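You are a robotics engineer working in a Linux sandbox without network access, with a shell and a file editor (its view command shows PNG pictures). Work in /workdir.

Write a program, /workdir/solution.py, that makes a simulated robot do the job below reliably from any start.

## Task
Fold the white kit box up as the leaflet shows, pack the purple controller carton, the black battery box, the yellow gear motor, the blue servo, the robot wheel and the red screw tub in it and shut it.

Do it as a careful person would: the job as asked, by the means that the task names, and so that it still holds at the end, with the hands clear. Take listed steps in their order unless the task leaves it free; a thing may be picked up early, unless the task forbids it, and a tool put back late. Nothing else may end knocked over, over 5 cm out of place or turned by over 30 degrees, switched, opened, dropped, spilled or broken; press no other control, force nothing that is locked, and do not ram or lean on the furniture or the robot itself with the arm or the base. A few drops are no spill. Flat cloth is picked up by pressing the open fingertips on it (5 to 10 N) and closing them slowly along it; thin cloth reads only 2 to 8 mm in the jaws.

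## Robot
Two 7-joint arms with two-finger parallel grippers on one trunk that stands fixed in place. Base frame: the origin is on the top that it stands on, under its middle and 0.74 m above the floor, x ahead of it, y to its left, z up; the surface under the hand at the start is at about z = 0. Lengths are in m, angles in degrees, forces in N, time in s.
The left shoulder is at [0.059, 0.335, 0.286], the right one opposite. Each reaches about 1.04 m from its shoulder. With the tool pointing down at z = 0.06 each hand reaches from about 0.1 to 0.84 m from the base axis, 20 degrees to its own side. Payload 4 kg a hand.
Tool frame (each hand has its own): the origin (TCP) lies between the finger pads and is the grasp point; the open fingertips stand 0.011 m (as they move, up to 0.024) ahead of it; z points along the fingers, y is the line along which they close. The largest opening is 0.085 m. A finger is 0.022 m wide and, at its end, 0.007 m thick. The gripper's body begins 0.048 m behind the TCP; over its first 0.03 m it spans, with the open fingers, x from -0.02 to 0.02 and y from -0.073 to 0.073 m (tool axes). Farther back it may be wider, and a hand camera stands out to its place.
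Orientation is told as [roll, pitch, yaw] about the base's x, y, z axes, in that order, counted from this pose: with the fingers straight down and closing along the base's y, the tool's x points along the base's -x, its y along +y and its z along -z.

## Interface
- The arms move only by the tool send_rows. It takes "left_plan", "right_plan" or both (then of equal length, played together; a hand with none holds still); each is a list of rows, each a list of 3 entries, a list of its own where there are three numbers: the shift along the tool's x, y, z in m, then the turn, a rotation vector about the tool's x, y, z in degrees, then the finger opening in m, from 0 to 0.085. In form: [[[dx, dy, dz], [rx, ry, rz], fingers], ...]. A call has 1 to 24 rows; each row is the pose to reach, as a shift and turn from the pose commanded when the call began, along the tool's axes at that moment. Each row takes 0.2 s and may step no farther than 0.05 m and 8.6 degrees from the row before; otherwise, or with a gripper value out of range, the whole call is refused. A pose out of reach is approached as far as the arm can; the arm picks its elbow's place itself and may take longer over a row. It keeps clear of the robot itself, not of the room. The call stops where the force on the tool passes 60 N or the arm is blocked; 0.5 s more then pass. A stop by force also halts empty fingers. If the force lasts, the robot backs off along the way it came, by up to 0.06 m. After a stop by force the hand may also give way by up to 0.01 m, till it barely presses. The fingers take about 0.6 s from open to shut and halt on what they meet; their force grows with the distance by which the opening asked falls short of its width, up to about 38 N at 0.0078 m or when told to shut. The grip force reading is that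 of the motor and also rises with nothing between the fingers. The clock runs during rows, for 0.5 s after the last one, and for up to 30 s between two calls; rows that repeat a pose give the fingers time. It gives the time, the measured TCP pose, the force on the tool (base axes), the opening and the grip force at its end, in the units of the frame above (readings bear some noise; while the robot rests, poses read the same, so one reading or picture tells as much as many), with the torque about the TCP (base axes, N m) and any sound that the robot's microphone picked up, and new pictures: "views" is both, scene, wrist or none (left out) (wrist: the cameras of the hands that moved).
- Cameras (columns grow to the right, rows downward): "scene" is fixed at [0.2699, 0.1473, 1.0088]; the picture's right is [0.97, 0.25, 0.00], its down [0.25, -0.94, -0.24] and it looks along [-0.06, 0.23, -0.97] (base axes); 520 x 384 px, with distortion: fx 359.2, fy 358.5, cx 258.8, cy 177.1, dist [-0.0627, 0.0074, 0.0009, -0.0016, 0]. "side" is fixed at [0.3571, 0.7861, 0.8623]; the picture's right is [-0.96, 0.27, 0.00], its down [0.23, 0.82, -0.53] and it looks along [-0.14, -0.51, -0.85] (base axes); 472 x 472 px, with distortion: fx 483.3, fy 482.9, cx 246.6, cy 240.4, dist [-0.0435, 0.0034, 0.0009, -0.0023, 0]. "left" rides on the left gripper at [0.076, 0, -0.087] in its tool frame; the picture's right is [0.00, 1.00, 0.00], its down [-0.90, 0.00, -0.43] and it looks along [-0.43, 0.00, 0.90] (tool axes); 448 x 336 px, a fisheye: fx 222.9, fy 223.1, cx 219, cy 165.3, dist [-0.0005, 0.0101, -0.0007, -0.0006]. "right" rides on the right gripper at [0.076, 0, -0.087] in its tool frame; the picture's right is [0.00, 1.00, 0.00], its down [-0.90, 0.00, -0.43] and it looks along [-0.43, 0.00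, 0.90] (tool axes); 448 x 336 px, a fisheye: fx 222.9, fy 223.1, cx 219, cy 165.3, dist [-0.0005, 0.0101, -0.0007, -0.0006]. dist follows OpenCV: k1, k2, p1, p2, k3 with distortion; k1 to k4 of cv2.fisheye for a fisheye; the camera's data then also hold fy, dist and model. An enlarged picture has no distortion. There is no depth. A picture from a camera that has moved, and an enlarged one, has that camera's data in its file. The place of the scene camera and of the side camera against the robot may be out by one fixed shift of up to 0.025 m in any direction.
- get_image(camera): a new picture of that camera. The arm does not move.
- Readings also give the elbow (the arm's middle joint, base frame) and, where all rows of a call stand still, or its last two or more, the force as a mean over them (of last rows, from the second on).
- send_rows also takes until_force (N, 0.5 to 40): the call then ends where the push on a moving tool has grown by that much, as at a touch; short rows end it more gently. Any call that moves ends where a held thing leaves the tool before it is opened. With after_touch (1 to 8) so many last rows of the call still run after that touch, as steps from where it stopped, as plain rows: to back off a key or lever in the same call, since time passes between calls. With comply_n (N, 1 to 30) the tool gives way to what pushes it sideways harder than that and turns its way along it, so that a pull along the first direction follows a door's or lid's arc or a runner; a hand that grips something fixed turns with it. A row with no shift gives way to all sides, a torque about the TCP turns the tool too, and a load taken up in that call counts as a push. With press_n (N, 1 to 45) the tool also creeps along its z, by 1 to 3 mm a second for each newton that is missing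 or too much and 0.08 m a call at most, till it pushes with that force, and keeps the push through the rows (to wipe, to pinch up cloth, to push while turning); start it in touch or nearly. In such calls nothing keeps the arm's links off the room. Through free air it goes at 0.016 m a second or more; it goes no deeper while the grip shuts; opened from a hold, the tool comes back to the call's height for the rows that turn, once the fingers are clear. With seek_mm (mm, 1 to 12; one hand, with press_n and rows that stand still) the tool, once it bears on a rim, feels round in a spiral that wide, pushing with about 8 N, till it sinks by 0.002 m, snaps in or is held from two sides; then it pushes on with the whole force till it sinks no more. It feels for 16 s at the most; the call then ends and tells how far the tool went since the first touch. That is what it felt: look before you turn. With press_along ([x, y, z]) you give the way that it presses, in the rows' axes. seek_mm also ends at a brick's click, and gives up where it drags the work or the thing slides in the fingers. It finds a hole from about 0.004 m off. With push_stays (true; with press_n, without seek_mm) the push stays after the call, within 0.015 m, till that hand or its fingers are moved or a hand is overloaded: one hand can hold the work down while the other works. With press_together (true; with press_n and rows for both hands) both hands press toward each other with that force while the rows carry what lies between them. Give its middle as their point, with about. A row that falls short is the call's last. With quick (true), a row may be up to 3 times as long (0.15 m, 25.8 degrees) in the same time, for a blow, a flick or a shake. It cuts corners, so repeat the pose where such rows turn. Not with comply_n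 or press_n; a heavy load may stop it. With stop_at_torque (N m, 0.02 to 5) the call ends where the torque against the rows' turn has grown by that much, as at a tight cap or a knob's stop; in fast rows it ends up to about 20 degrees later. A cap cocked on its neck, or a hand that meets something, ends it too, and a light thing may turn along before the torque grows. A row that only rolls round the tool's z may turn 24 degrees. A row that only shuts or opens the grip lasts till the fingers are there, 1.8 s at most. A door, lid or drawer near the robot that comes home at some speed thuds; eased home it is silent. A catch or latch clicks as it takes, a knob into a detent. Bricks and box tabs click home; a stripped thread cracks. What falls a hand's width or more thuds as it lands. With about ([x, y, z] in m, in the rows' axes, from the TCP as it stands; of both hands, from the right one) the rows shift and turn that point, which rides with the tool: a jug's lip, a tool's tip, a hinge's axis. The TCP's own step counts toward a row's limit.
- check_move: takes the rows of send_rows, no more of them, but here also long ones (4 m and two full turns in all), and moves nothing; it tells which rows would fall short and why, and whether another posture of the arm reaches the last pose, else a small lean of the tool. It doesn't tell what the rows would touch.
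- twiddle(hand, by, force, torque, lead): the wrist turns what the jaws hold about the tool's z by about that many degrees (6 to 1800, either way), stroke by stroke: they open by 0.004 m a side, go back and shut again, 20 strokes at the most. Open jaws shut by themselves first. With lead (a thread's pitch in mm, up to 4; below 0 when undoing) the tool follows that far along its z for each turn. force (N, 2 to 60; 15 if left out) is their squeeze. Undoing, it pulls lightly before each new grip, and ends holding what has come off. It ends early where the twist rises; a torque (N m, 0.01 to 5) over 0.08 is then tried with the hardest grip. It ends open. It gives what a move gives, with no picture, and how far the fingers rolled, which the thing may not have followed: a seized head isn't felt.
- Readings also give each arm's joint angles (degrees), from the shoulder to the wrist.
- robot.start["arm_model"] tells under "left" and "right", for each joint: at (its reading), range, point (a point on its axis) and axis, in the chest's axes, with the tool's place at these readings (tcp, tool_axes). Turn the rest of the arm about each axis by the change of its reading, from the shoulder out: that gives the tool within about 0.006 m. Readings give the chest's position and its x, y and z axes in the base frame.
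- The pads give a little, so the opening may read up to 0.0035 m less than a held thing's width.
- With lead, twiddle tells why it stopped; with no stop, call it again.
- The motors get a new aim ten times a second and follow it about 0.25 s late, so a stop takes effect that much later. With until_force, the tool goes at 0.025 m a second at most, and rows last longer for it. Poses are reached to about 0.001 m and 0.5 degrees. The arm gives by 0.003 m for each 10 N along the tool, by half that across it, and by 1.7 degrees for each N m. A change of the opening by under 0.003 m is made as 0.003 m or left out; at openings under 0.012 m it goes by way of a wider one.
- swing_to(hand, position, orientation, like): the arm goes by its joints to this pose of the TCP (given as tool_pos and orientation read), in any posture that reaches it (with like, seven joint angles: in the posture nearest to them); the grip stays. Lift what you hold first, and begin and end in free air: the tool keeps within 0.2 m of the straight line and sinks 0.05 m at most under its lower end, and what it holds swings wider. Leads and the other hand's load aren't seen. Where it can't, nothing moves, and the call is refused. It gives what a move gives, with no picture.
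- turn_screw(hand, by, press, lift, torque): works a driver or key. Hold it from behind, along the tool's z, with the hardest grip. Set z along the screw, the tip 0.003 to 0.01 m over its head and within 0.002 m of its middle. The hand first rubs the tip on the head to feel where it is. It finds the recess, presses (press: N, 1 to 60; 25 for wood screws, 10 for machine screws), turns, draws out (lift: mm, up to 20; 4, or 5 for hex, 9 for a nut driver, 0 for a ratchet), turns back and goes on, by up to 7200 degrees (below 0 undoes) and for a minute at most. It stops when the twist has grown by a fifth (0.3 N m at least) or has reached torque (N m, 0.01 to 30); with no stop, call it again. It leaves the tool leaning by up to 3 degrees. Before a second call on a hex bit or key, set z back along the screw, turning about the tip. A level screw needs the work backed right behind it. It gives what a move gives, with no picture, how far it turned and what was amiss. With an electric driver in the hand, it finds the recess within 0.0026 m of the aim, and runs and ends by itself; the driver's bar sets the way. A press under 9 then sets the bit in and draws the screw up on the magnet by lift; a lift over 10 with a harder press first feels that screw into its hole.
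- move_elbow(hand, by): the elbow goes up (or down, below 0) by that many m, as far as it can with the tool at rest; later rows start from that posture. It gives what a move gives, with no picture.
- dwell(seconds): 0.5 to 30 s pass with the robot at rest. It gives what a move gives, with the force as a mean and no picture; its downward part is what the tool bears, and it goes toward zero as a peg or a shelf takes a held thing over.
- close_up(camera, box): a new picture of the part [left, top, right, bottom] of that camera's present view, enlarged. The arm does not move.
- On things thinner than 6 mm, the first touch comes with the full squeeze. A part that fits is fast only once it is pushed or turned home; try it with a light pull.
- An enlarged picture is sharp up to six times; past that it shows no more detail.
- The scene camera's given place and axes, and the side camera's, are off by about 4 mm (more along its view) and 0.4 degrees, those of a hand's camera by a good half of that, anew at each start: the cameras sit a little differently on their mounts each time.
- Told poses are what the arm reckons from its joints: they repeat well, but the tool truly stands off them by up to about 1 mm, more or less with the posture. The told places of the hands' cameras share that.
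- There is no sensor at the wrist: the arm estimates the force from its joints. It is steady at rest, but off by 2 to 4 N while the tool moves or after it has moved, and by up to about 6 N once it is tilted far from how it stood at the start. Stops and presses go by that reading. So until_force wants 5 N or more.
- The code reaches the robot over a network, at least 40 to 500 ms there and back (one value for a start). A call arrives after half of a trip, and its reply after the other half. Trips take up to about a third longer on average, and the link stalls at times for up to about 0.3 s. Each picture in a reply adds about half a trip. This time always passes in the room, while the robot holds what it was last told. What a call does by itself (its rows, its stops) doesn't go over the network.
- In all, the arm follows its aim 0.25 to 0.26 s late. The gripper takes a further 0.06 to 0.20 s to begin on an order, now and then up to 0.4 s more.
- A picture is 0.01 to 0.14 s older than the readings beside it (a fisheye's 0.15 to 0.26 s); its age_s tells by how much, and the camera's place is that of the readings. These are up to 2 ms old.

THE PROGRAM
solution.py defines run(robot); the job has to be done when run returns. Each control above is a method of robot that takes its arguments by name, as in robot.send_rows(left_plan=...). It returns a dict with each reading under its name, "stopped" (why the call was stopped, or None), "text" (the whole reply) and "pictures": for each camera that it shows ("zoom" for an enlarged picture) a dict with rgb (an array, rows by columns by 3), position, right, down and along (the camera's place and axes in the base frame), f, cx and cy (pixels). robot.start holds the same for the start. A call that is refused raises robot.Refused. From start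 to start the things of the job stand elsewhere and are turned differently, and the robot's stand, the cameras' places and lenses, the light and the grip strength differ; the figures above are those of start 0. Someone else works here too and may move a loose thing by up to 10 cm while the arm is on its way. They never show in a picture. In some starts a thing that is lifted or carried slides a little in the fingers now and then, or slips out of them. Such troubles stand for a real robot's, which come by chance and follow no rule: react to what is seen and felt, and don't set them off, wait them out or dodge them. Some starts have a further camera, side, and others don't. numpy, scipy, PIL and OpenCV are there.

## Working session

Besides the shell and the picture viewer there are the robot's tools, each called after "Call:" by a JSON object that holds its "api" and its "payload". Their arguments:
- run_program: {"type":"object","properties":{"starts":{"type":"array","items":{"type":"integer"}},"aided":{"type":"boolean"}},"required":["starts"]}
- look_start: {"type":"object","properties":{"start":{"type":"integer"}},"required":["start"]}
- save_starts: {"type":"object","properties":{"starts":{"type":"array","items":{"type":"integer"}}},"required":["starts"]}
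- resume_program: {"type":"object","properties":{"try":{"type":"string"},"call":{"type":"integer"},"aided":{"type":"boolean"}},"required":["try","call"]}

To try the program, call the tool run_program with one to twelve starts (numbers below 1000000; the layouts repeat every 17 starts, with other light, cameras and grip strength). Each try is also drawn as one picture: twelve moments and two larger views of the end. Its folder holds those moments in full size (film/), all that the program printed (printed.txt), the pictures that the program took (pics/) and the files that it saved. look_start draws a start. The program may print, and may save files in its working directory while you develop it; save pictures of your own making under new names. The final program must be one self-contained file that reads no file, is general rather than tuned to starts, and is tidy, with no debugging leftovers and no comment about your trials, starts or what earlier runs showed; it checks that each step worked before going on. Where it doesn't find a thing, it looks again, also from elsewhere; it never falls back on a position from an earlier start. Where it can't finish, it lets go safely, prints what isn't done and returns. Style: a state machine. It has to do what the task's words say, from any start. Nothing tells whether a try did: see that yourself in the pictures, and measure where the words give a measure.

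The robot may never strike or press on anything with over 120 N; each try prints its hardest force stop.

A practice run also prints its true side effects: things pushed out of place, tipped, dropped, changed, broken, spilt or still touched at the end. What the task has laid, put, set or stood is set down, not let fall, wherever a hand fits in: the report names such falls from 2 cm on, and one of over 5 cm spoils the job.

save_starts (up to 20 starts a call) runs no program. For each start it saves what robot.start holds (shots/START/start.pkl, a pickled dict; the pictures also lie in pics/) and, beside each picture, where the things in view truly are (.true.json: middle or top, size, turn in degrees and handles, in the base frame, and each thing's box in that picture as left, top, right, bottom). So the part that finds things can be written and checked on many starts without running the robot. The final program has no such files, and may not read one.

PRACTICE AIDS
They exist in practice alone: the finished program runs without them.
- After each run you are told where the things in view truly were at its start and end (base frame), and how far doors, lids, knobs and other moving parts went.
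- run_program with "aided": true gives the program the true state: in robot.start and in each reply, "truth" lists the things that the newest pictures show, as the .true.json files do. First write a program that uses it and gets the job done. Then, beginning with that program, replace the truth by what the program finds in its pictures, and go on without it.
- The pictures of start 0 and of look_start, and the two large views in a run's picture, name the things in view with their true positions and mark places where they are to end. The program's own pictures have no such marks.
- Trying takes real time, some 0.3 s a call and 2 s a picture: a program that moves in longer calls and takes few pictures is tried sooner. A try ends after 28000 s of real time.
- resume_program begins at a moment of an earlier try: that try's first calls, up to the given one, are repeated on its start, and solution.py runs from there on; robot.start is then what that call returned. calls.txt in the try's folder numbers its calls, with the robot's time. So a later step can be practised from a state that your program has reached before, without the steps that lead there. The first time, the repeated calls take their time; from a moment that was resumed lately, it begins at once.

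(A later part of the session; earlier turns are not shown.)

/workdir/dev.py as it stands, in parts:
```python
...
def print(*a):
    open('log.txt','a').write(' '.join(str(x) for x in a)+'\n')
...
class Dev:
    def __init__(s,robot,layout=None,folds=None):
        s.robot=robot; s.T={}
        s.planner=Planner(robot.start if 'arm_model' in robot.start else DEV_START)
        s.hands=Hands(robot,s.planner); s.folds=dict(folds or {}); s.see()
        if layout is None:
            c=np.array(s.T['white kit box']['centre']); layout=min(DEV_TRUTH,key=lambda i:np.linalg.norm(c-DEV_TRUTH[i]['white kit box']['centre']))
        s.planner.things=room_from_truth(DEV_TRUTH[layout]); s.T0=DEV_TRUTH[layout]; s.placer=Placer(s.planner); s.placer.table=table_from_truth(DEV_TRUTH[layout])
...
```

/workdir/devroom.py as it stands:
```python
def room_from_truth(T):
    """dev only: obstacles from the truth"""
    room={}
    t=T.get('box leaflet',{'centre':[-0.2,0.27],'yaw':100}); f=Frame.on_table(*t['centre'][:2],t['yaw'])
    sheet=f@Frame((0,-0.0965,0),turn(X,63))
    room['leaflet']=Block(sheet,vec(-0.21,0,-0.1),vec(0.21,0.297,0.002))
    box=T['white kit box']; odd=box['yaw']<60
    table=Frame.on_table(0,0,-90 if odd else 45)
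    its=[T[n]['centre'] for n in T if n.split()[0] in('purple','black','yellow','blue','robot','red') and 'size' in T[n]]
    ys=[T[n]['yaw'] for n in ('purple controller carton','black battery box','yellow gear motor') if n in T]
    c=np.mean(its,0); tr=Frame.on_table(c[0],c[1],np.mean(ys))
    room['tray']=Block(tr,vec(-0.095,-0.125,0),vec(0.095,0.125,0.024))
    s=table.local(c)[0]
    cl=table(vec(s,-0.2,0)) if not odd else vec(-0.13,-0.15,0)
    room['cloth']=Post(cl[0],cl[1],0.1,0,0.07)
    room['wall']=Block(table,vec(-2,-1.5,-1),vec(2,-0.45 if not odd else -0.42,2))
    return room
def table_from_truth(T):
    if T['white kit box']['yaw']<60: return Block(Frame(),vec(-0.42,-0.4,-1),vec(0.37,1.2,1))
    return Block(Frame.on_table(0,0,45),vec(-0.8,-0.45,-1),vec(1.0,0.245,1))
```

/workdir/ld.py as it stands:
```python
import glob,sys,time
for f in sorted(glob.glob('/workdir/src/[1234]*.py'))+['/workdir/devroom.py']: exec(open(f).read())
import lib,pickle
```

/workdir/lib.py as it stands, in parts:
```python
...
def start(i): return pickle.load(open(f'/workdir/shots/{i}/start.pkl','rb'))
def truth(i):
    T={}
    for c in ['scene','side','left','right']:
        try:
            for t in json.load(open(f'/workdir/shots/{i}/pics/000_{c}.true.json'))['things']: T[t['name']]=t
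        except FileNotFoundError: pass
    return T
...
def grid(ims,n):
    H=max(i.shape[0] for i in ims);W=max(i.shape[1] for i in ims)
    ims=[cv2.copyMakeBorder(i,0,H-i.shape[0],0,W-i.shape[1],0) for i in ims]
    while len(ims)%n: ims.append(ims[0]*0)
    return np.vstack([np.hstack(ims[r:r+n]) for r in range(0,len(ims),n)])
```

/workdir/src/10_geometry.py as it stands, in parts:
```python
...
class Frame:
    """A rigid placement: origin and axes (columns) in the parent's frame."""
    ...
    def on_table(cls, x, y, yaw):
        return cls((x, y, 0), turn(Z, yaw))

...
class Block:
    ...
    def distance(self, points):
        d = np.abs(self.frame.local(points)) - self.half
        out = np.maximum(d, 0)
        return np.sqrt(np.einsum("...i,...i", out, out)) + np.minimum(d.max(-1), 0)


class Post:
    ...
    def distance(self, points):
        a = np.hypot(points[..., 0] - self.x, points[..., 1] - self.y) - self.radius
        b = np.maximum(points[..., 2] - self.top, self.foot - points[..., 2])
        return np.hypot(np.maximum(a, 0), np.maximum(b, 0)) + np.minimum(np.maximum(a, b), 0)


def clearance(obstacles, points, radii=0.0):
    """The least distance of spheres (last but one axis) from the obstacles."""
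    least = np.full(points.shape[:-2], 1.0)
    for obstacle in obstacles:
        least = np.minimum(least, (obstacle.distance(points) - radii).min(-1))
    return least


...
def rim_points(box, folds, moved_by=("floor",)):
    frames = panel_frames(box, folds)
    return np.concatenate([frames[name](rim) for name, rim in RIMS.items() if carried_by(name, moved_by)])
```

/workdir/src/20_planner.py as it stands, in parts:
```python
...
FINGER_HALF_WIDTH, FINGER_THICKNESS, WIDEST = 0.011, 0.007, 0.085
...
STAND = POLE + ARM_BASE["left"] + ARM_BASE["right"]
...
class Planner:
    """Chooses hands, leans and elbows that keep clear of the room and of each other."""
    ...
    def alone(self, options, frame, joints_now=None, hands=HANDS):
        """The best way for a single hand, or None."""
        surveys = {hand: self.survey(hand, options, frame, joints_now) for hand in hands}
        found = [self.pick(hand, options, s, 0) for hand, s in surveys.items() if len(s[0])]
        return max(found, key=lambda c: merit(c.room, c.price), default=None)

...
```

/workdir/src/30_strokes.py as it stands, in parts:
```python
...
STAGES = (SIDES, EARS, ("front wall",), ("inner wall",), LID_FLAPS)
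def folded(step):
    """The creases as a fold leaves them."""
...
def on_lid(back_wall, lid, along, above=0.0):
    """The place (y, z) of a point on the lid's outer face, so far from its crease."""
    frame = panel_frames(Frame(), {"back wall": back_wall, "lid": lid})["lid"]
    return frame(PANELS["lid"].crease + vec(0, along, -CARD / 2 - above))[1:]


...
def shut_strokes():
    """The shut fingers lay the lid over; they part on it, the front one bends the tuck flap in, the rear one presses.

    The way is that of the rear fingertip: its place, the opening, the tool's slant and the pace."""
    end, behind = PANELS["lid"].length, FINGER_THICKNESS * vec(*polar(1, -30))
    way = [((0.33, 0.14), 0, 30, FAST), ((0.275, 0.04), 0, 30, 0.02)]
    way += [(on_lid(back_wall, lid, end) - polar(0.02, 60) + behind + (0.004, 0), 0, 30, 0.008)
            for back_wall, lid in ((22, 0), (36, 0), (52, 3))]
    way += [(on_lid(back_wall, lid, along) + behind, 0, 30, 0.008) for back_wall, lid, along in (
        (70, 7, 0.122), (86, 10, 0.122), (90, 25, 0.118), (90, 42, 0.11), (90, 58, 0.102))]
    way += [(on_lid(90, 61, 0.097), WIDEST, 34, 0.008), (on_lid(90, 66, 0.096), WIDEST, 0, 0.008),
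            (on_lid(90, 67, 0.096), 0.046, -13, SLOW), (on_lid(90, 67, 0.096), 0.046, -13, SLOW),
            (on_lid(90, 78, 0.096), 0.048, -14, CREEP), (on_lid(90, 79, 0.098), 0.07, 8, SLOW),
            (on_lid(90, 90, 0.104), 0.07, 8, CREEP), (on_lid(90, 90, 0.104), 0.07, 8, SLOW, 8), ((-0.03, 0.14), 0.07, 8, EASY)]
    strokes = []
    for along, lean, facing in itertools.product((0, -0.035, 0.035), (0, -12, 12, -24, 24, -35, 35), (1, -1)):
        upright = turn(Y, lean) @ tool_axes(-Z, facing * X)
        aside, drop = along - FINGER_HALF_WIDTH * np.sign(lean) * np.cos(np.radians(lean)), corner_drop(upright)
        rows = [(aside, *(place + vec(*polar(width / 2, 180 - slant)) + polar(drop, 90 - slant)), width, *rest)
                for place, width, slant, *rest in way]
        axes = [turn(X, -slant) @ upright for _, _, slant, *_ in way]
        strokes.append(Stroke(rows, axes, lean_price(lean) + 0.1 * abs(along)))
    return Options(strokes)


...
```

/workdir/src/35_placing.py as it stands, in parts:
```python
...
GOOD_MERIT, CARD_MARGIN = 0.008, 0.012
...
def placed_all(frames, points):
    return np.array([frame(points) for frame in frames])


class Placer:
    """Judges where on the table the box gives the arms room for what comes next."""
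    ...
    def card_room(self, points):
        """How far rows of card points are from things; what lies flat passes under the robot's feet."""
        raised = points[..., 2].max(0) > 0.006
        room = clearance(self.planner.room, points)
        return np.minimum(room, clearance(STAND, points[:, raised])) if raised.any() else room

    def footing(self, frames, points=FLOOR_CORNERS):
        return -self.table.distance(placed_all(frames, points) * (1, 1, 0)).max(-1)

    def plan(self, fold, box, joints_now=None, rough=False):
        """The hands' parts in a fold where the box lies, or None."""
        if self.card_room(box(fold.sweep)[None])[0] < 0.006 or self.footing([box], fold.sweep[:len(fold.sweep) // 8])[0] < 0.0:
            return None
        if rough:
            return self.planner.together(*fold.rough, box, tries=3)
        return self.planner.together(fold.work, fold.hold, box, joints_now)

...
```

```bash
cd /workdir
python3 - <<'E'
s=open('src/30_strokes.py').read()
s=s.replace('''    way += [(on_lid(back_wall, lid, along) + behind, 0, 30, 0.008) for back_wall, lid, along in (
        (70, 7, 0.122), (86, 10, 0.122), (90, 25, 0.118), (90, 42, 0.11), (90, 58, 0.102))]
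    way += [(on_lid(90, 61, 0.097), WIDEST, 34, 0.008),''','''    way += [(on_lid(back_wall, lid, along) + behind, 0, 30, 0.008) for back_wall, lid, along in (
        (70, 7, 0.124), (86, 10, 0.124), (90, 25, 0.118), (90, 42, 0.11), (90, 63, 0.102))]
    way += [(on_lid(90, 64, 0.097), WIDEST, 34, 0.008),''')
open('src/30_strokes.py','w').write(s)
E
```

```text
(no output)
```

View /workdir/v/layouts.png

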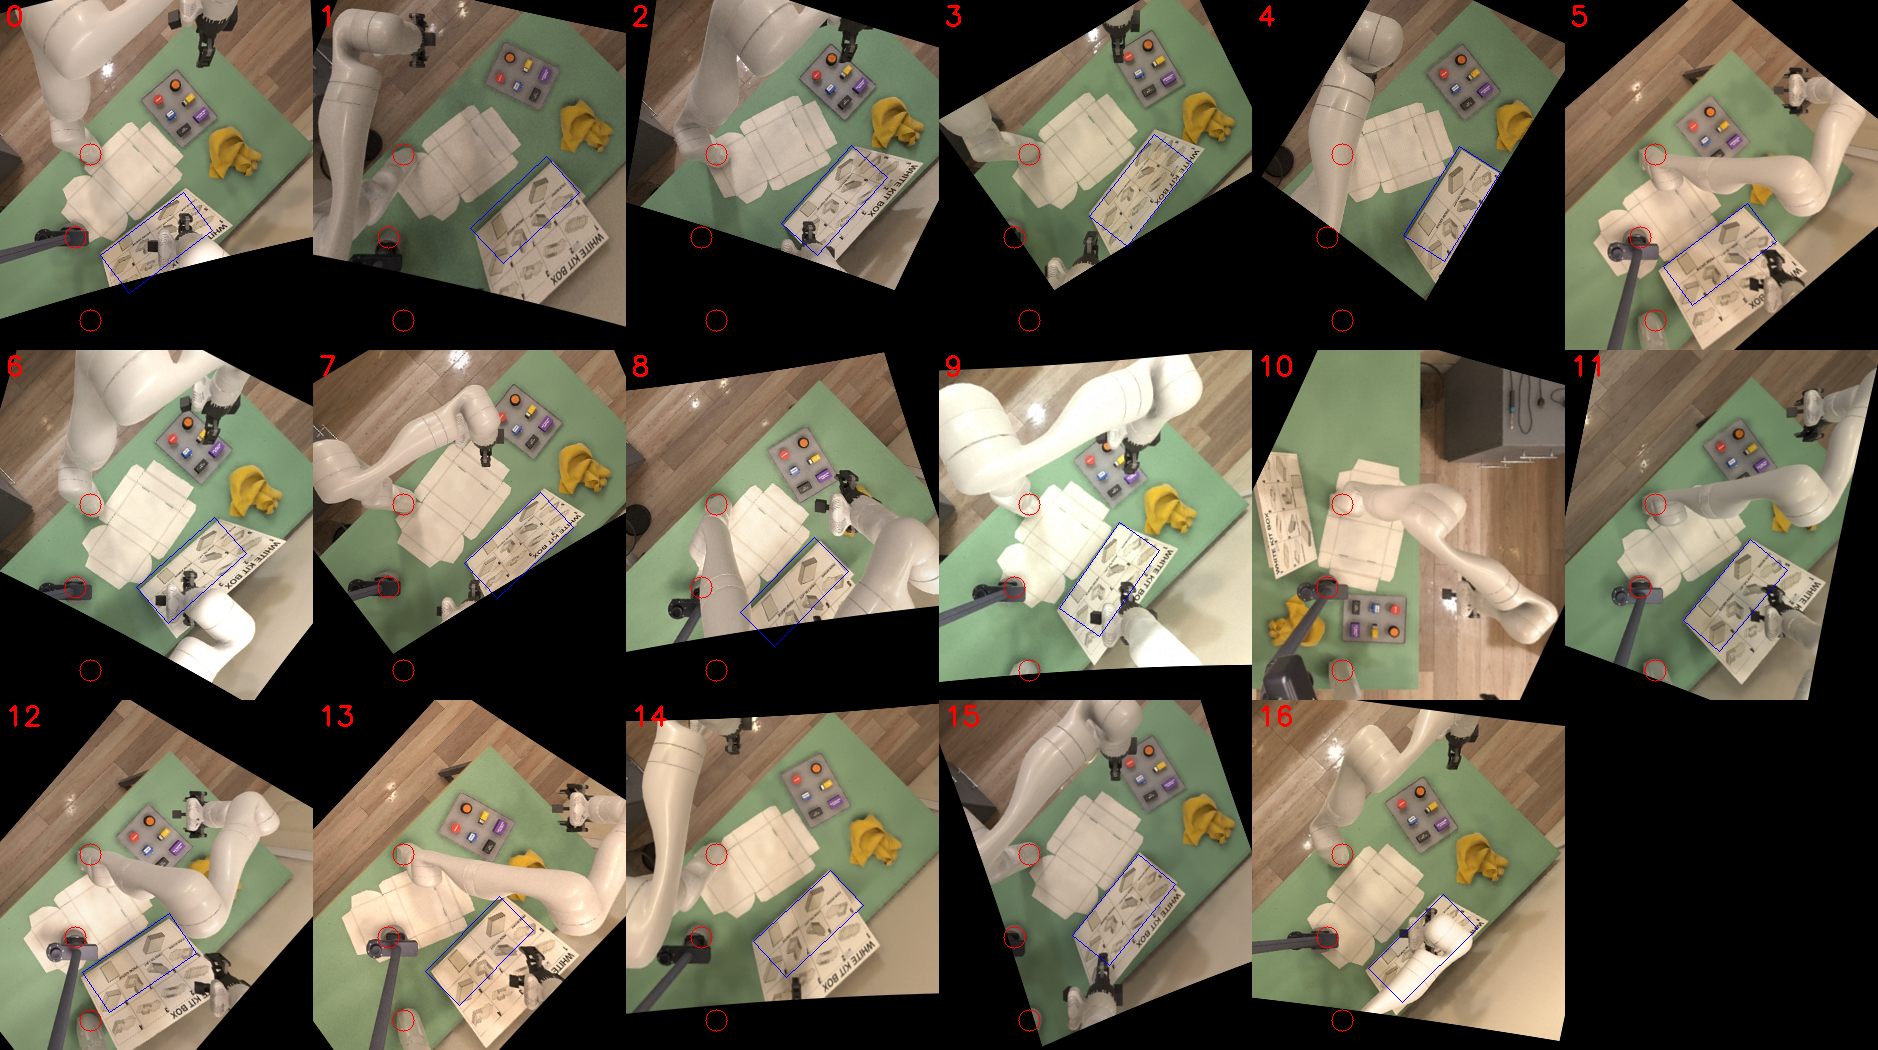

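```bash
cd /workdir; cat > t6.py <<'E'
import os; os.environ['OMP_NUM_THREADS']='1'
exec(open('/workdir/ld.py').read())
pc=None; ims=[]
for i in map(int,sys.argv[1:]):
    st=lib.start(i); T=lib.truth(i); pl=Planner(st); pl.things=room_from_truth(T); b=T['white kit box']; box=Frame.on_table(*b['centre'][:2],b['yaw'])
    pc=pc or Placer(pl); pc.planner=pl; pc.table=table_from_truth(T); rng=np.random.default_rng(0); folds={}
    for step in itertools.chain(*STAGES):
        t0=time.time(); rim=rim_points(Frame(),folds)
        fr=[Frame.on_table(*p) for p in rng.uniform((-0.6,-0.6,-180),(0.8,0.9,180),(30000,3))]
        fr=[f for f,ok in zip(fr,pc.footing(fr)>CARD_MARGIN) if ok]
        fr=[f for f,ok in zip(fr,pc.card_room(placed_all(fr,rim))>CARD_MARGIN) if ok]
        n=len(fr); fr=fr[:700]
        ms=[(pc.plan(pc.folds_ahead[step],f,rough=True) or [-1])[0] for f in fr]
        im=np.full((300,280,3),255,np.uint8); px=lambda p:(int((p[0]+0.6)*200),int((0.9-p[1])*200))
        g=np.stack(np.meshgrid(np.arange(280)/200-0.6,0.9-np.arange(300)/200,[0.005]),-1)[:,:,0]
        im[pc.table.distance(g)>0]=200; im[clearance(pl.room+STAND,g[:,:,None])<0]=90
        for f,m in zip(fr,ms):
            if m>0: cv2.line(im,px(f.origin),px(f((0,0.05,0))),(0,150,0) if m>GOOD_MERIT else (0,180,255),1); cv2.circle(im,px(f.origin),1,(0,0,0),-1)
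        cv2.line(im,px(box.origin),px(box((0,0.1,0))),(0,0,255),2)
        cv2.putText(im,f'{i} {step}',(3,14),0,0.45,(255,0,0),1); ims.append(im)
        print(i,step,n,sum(m>0 for m in ms),sum(m>GOOD_MERIT for m in ms),round(time.time()-t0),flush=True)
        folds.update(folded(step))
    cv2.imwrite(f'v/feas{i}.png',lib.grid(ims[-11:],6))
E
(python3 t6.py 5 > o1.txt &  python3 t6.py 0 > o2.txt; wait); cat o1.txt o2.txt; python3 -c "
import cv2,numpy as np
cv2.imwrite('v/a.png',np.vstack([cv2.imread('v/feas5.png'),cv2.imread('v/feas0.png')]))"
```

```text
5 left side 2629 407 361 14
5 right side 2501 407 355 15
5 left front ear 2339 512 461 20
5 right front ear 2416 487 453 19
5 left back ear 2347 522 464 23
5 right back ear 2415 516 431 19
5 front wall 2333 428 381 16
5 inner wall 2438 485 435 19
5 left wing 2742 362 326 13
5 right wing 2767 293 245 13
5 tuck flap 2544 309 268 12
0 left side 2498 451 396 15
0 right side 2365 426 371 16
0 left front ear 2180 560 504 20
0 right front ear 2236 545 507 21
0 left back ear 2196 571 514 24
0 right back ear 2257 555 454 21
0 front wall 2152 468 413 17
0 inner wall 2138 570 503 22
0 left wing 2470 407 365 14
0 right wing 2396 353 299 14
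0 tuck flap 2197 344 297 12
```

View /workdir/v/a.png

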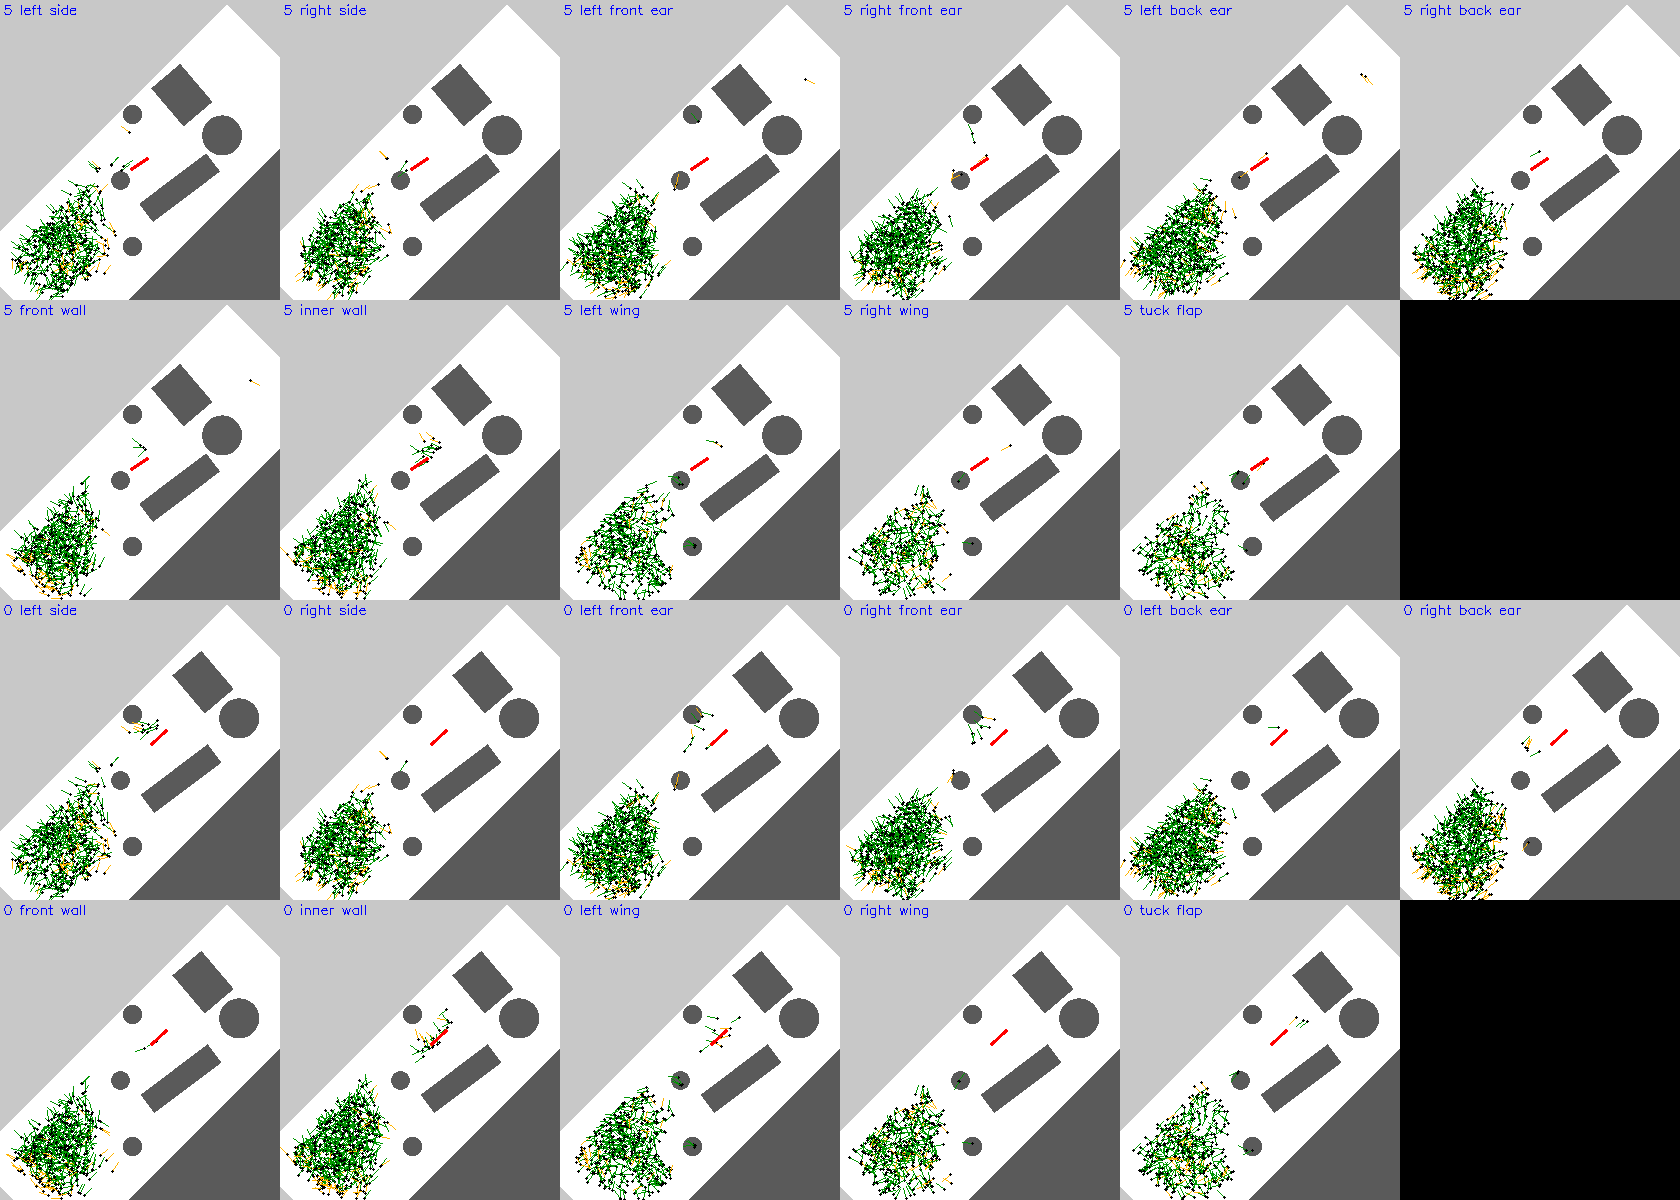

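```bash
cd /workdir; cat > t6.py <<'E'
import os; os.environ['OMP_NUM_THREADS']='1'
exec(open('/workdir/ld.py').read())
pc=None; ims=[]
for i in map(int,sys.argv[1:]):
    st=lib.start(i); T=lib.truth(i); pl=Planner(st); pl.things=room_from_truth(T); b=T['white kit box']; box=Frame.on_table(*b['centre'][:2],b['yaw'])
    pc=pc or Placer(pl); pc.planner=pl; pc.table=table_from_truth(T); rng=np.random.default_rng(0); folds={}
    for step in itertools.chain(*STAGES):
        t0=time.time(); rim=rim_points(Frame(),folds); F=pc.folds_ahead[step]
        fr=[Frame.on_table(*p) for p in rng.uniform((-0.05,0.0,box.yaw-70),(0.45,0.5,box.yaw+70),(20000,3))]
        fr=[f for f,ok in zip(fr,pc.footing(fr)>CARD_MARGIN) if ok]
        fr=[f for f,ok in zip(fr,pc.card_room(placed_all(fr,rim))>CARD_MARGIN) if ok]
        n=len(fr); fr=fr[:1200]
        fr=[f for f in fr if pc.card_room(f(F.sweep)[None])[0]>0.006 and pc.footing([f],F.sweep[:len(F.sweep)//8])[0]>0]; n1=len(fr)
        fr=[f for f in fr if pl.alone(F.work,f)]; n2=len(fr)
        ms=[(pc.plan(F,f,rough=True) or [-1])[0] for f in fr]
        full=[(pc.plan(F,f) or [-1])[0] for f in fr[:60]]
        im=np.full((300,300,3),255,np.uint8); px=lambda p:(int((p[0]+0.1)*500),int((0.55-p[1])*500))
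        g=np.stack(np.meshgrid(np.arange(300)/500-0.1,0.55-np.arange(300)/500,[0.005]),-1)[:,:,0]
        im[pc.table.distance(g)>0]=200; im[clearance(pl.room+STAND,g[:,:,None])<0]=90
        for f,m in zip(fr,ms):
            if m>0: cv2.line(im,px(f.origin),px(f((0,0.025,0))),(0,150,0) if m>GOOD_MERIT else (0,180,255),1); cv2.circle(im,px(f.origin),1,(0,0,0),-1)
        cv2.line(im,px(box.origin),px(box((0,0.1,0))),(0,0,255),2)
        cv2.putText(im,f'{i} {step}',(3,14),0,0.45,(255,0,0),1); ims.append(im)
        print(i,step,'free',n,'sweep',n1,'worker',n2,'pair',sum(m>0 for m in ms),sum(m>GOOD_MERIT for m in ms),'| of 60 rough',sum(m>GOOD_MERIT for m in ms[:60]),'full',sum(m>GOOD_MERIT for m in full),round(time.time()-t0),flush=True)
        folds.update(folded(step))
    cv2.imwrite(f'v/feas{i}.png',lib.grid(ims[-11:],6))
E
(python3 t6.py 5 > o1.txt &  python3 t6.py 12 > o2.txt; wait); cat o1.txt o2.txt; python3 -c "
import cv2,numpy as np
cv2.imwrite('v/a.png',np.vstack([cv2.imread('v/feas5.png'),cv2.imread('v/feas12.png')]))"
```

```text
5 left side free 952 sweep 105 worker 63 pair 60 58 | of 60 rough 55 full 55 19
5 right side free 501 sweep 132 worker 106 pair 82 48 | of 60 rough 28 full 37 12
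5 left front ear free 240 sweep 195 worker 168 pair 157 90 | of 60 rough 33 full 51 22
5 right front ear free 297 sweep 245 worker 195 pair 79 27 | of 60 rough 11 full 16 21
5 left back ear free 327 sweep 87 worker 34 pair 17 1 | of 60 rough 1 full 8 11
5 right back ear free 248 sweep 186 worker 90 pair 76 57 | of 60 rough 38 full 43 22
5 front wall free 198 sweep 85 worker 84 pair 82 65 | of 60 rough 44 full 53 19
5 inner wall free 493 sweep 368 worker 363 pair 361 344 | of 60 rough 53 full 56 33
5 left wing free 619 sweep 278 worker 212 pair 195 163 | of 60 rough 44 full 47 37
5 right wing free 527 sweep 227 worker 168 pair 126 78 | of 60 rough 29 full 37 26
5 tuck flap free 397 sweep 159 worker 159 pair 92 66 | of 60 rough 26 full 28 20
12 left side free 658 sweep 66 worker 32 pair 29 28 | of 60 rough 28 full 28 11
12 right side free 272 sweep 60 worker 56 pair 38 22 | of 60 rough 22 full 28 10
12 left front ear free 88 sweep 66 worker 53 pair 49 29 | of 60 rough 29 full 38 19
12 right front ear free 113 sweep 96 worker 66 pair 30 12 | of 60 rough 11 full 13 15
12 left back ear free 136 sweep 36 worker 17 pair 12 1 | of 60 rough 1 full 4 9
12 right back ear free 117 sweep 97 worker 56 pair 54 45 | of 60 rough 45 full 48 22
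12 front wall free 119 sweep 56 worker 56 pair 54 50 | of 60 rough 50 full 54 17
12 inner wall free 375 sweep 290 worker 290 pair 289 276 | of 60 rough 55 full 58 29
12 left wing free 459 sweep 215 worker 188 pair 182 154 | of 60 rough 48 full 49 36
12 right wing free 375 sweep 144 worker 110 pair 85 46 | of 60 rough 28 full 39 19
12 tuck flap free 246 sweep 74 worker 73 pair 35 30 | of 60 rough 22 full 23 18
```

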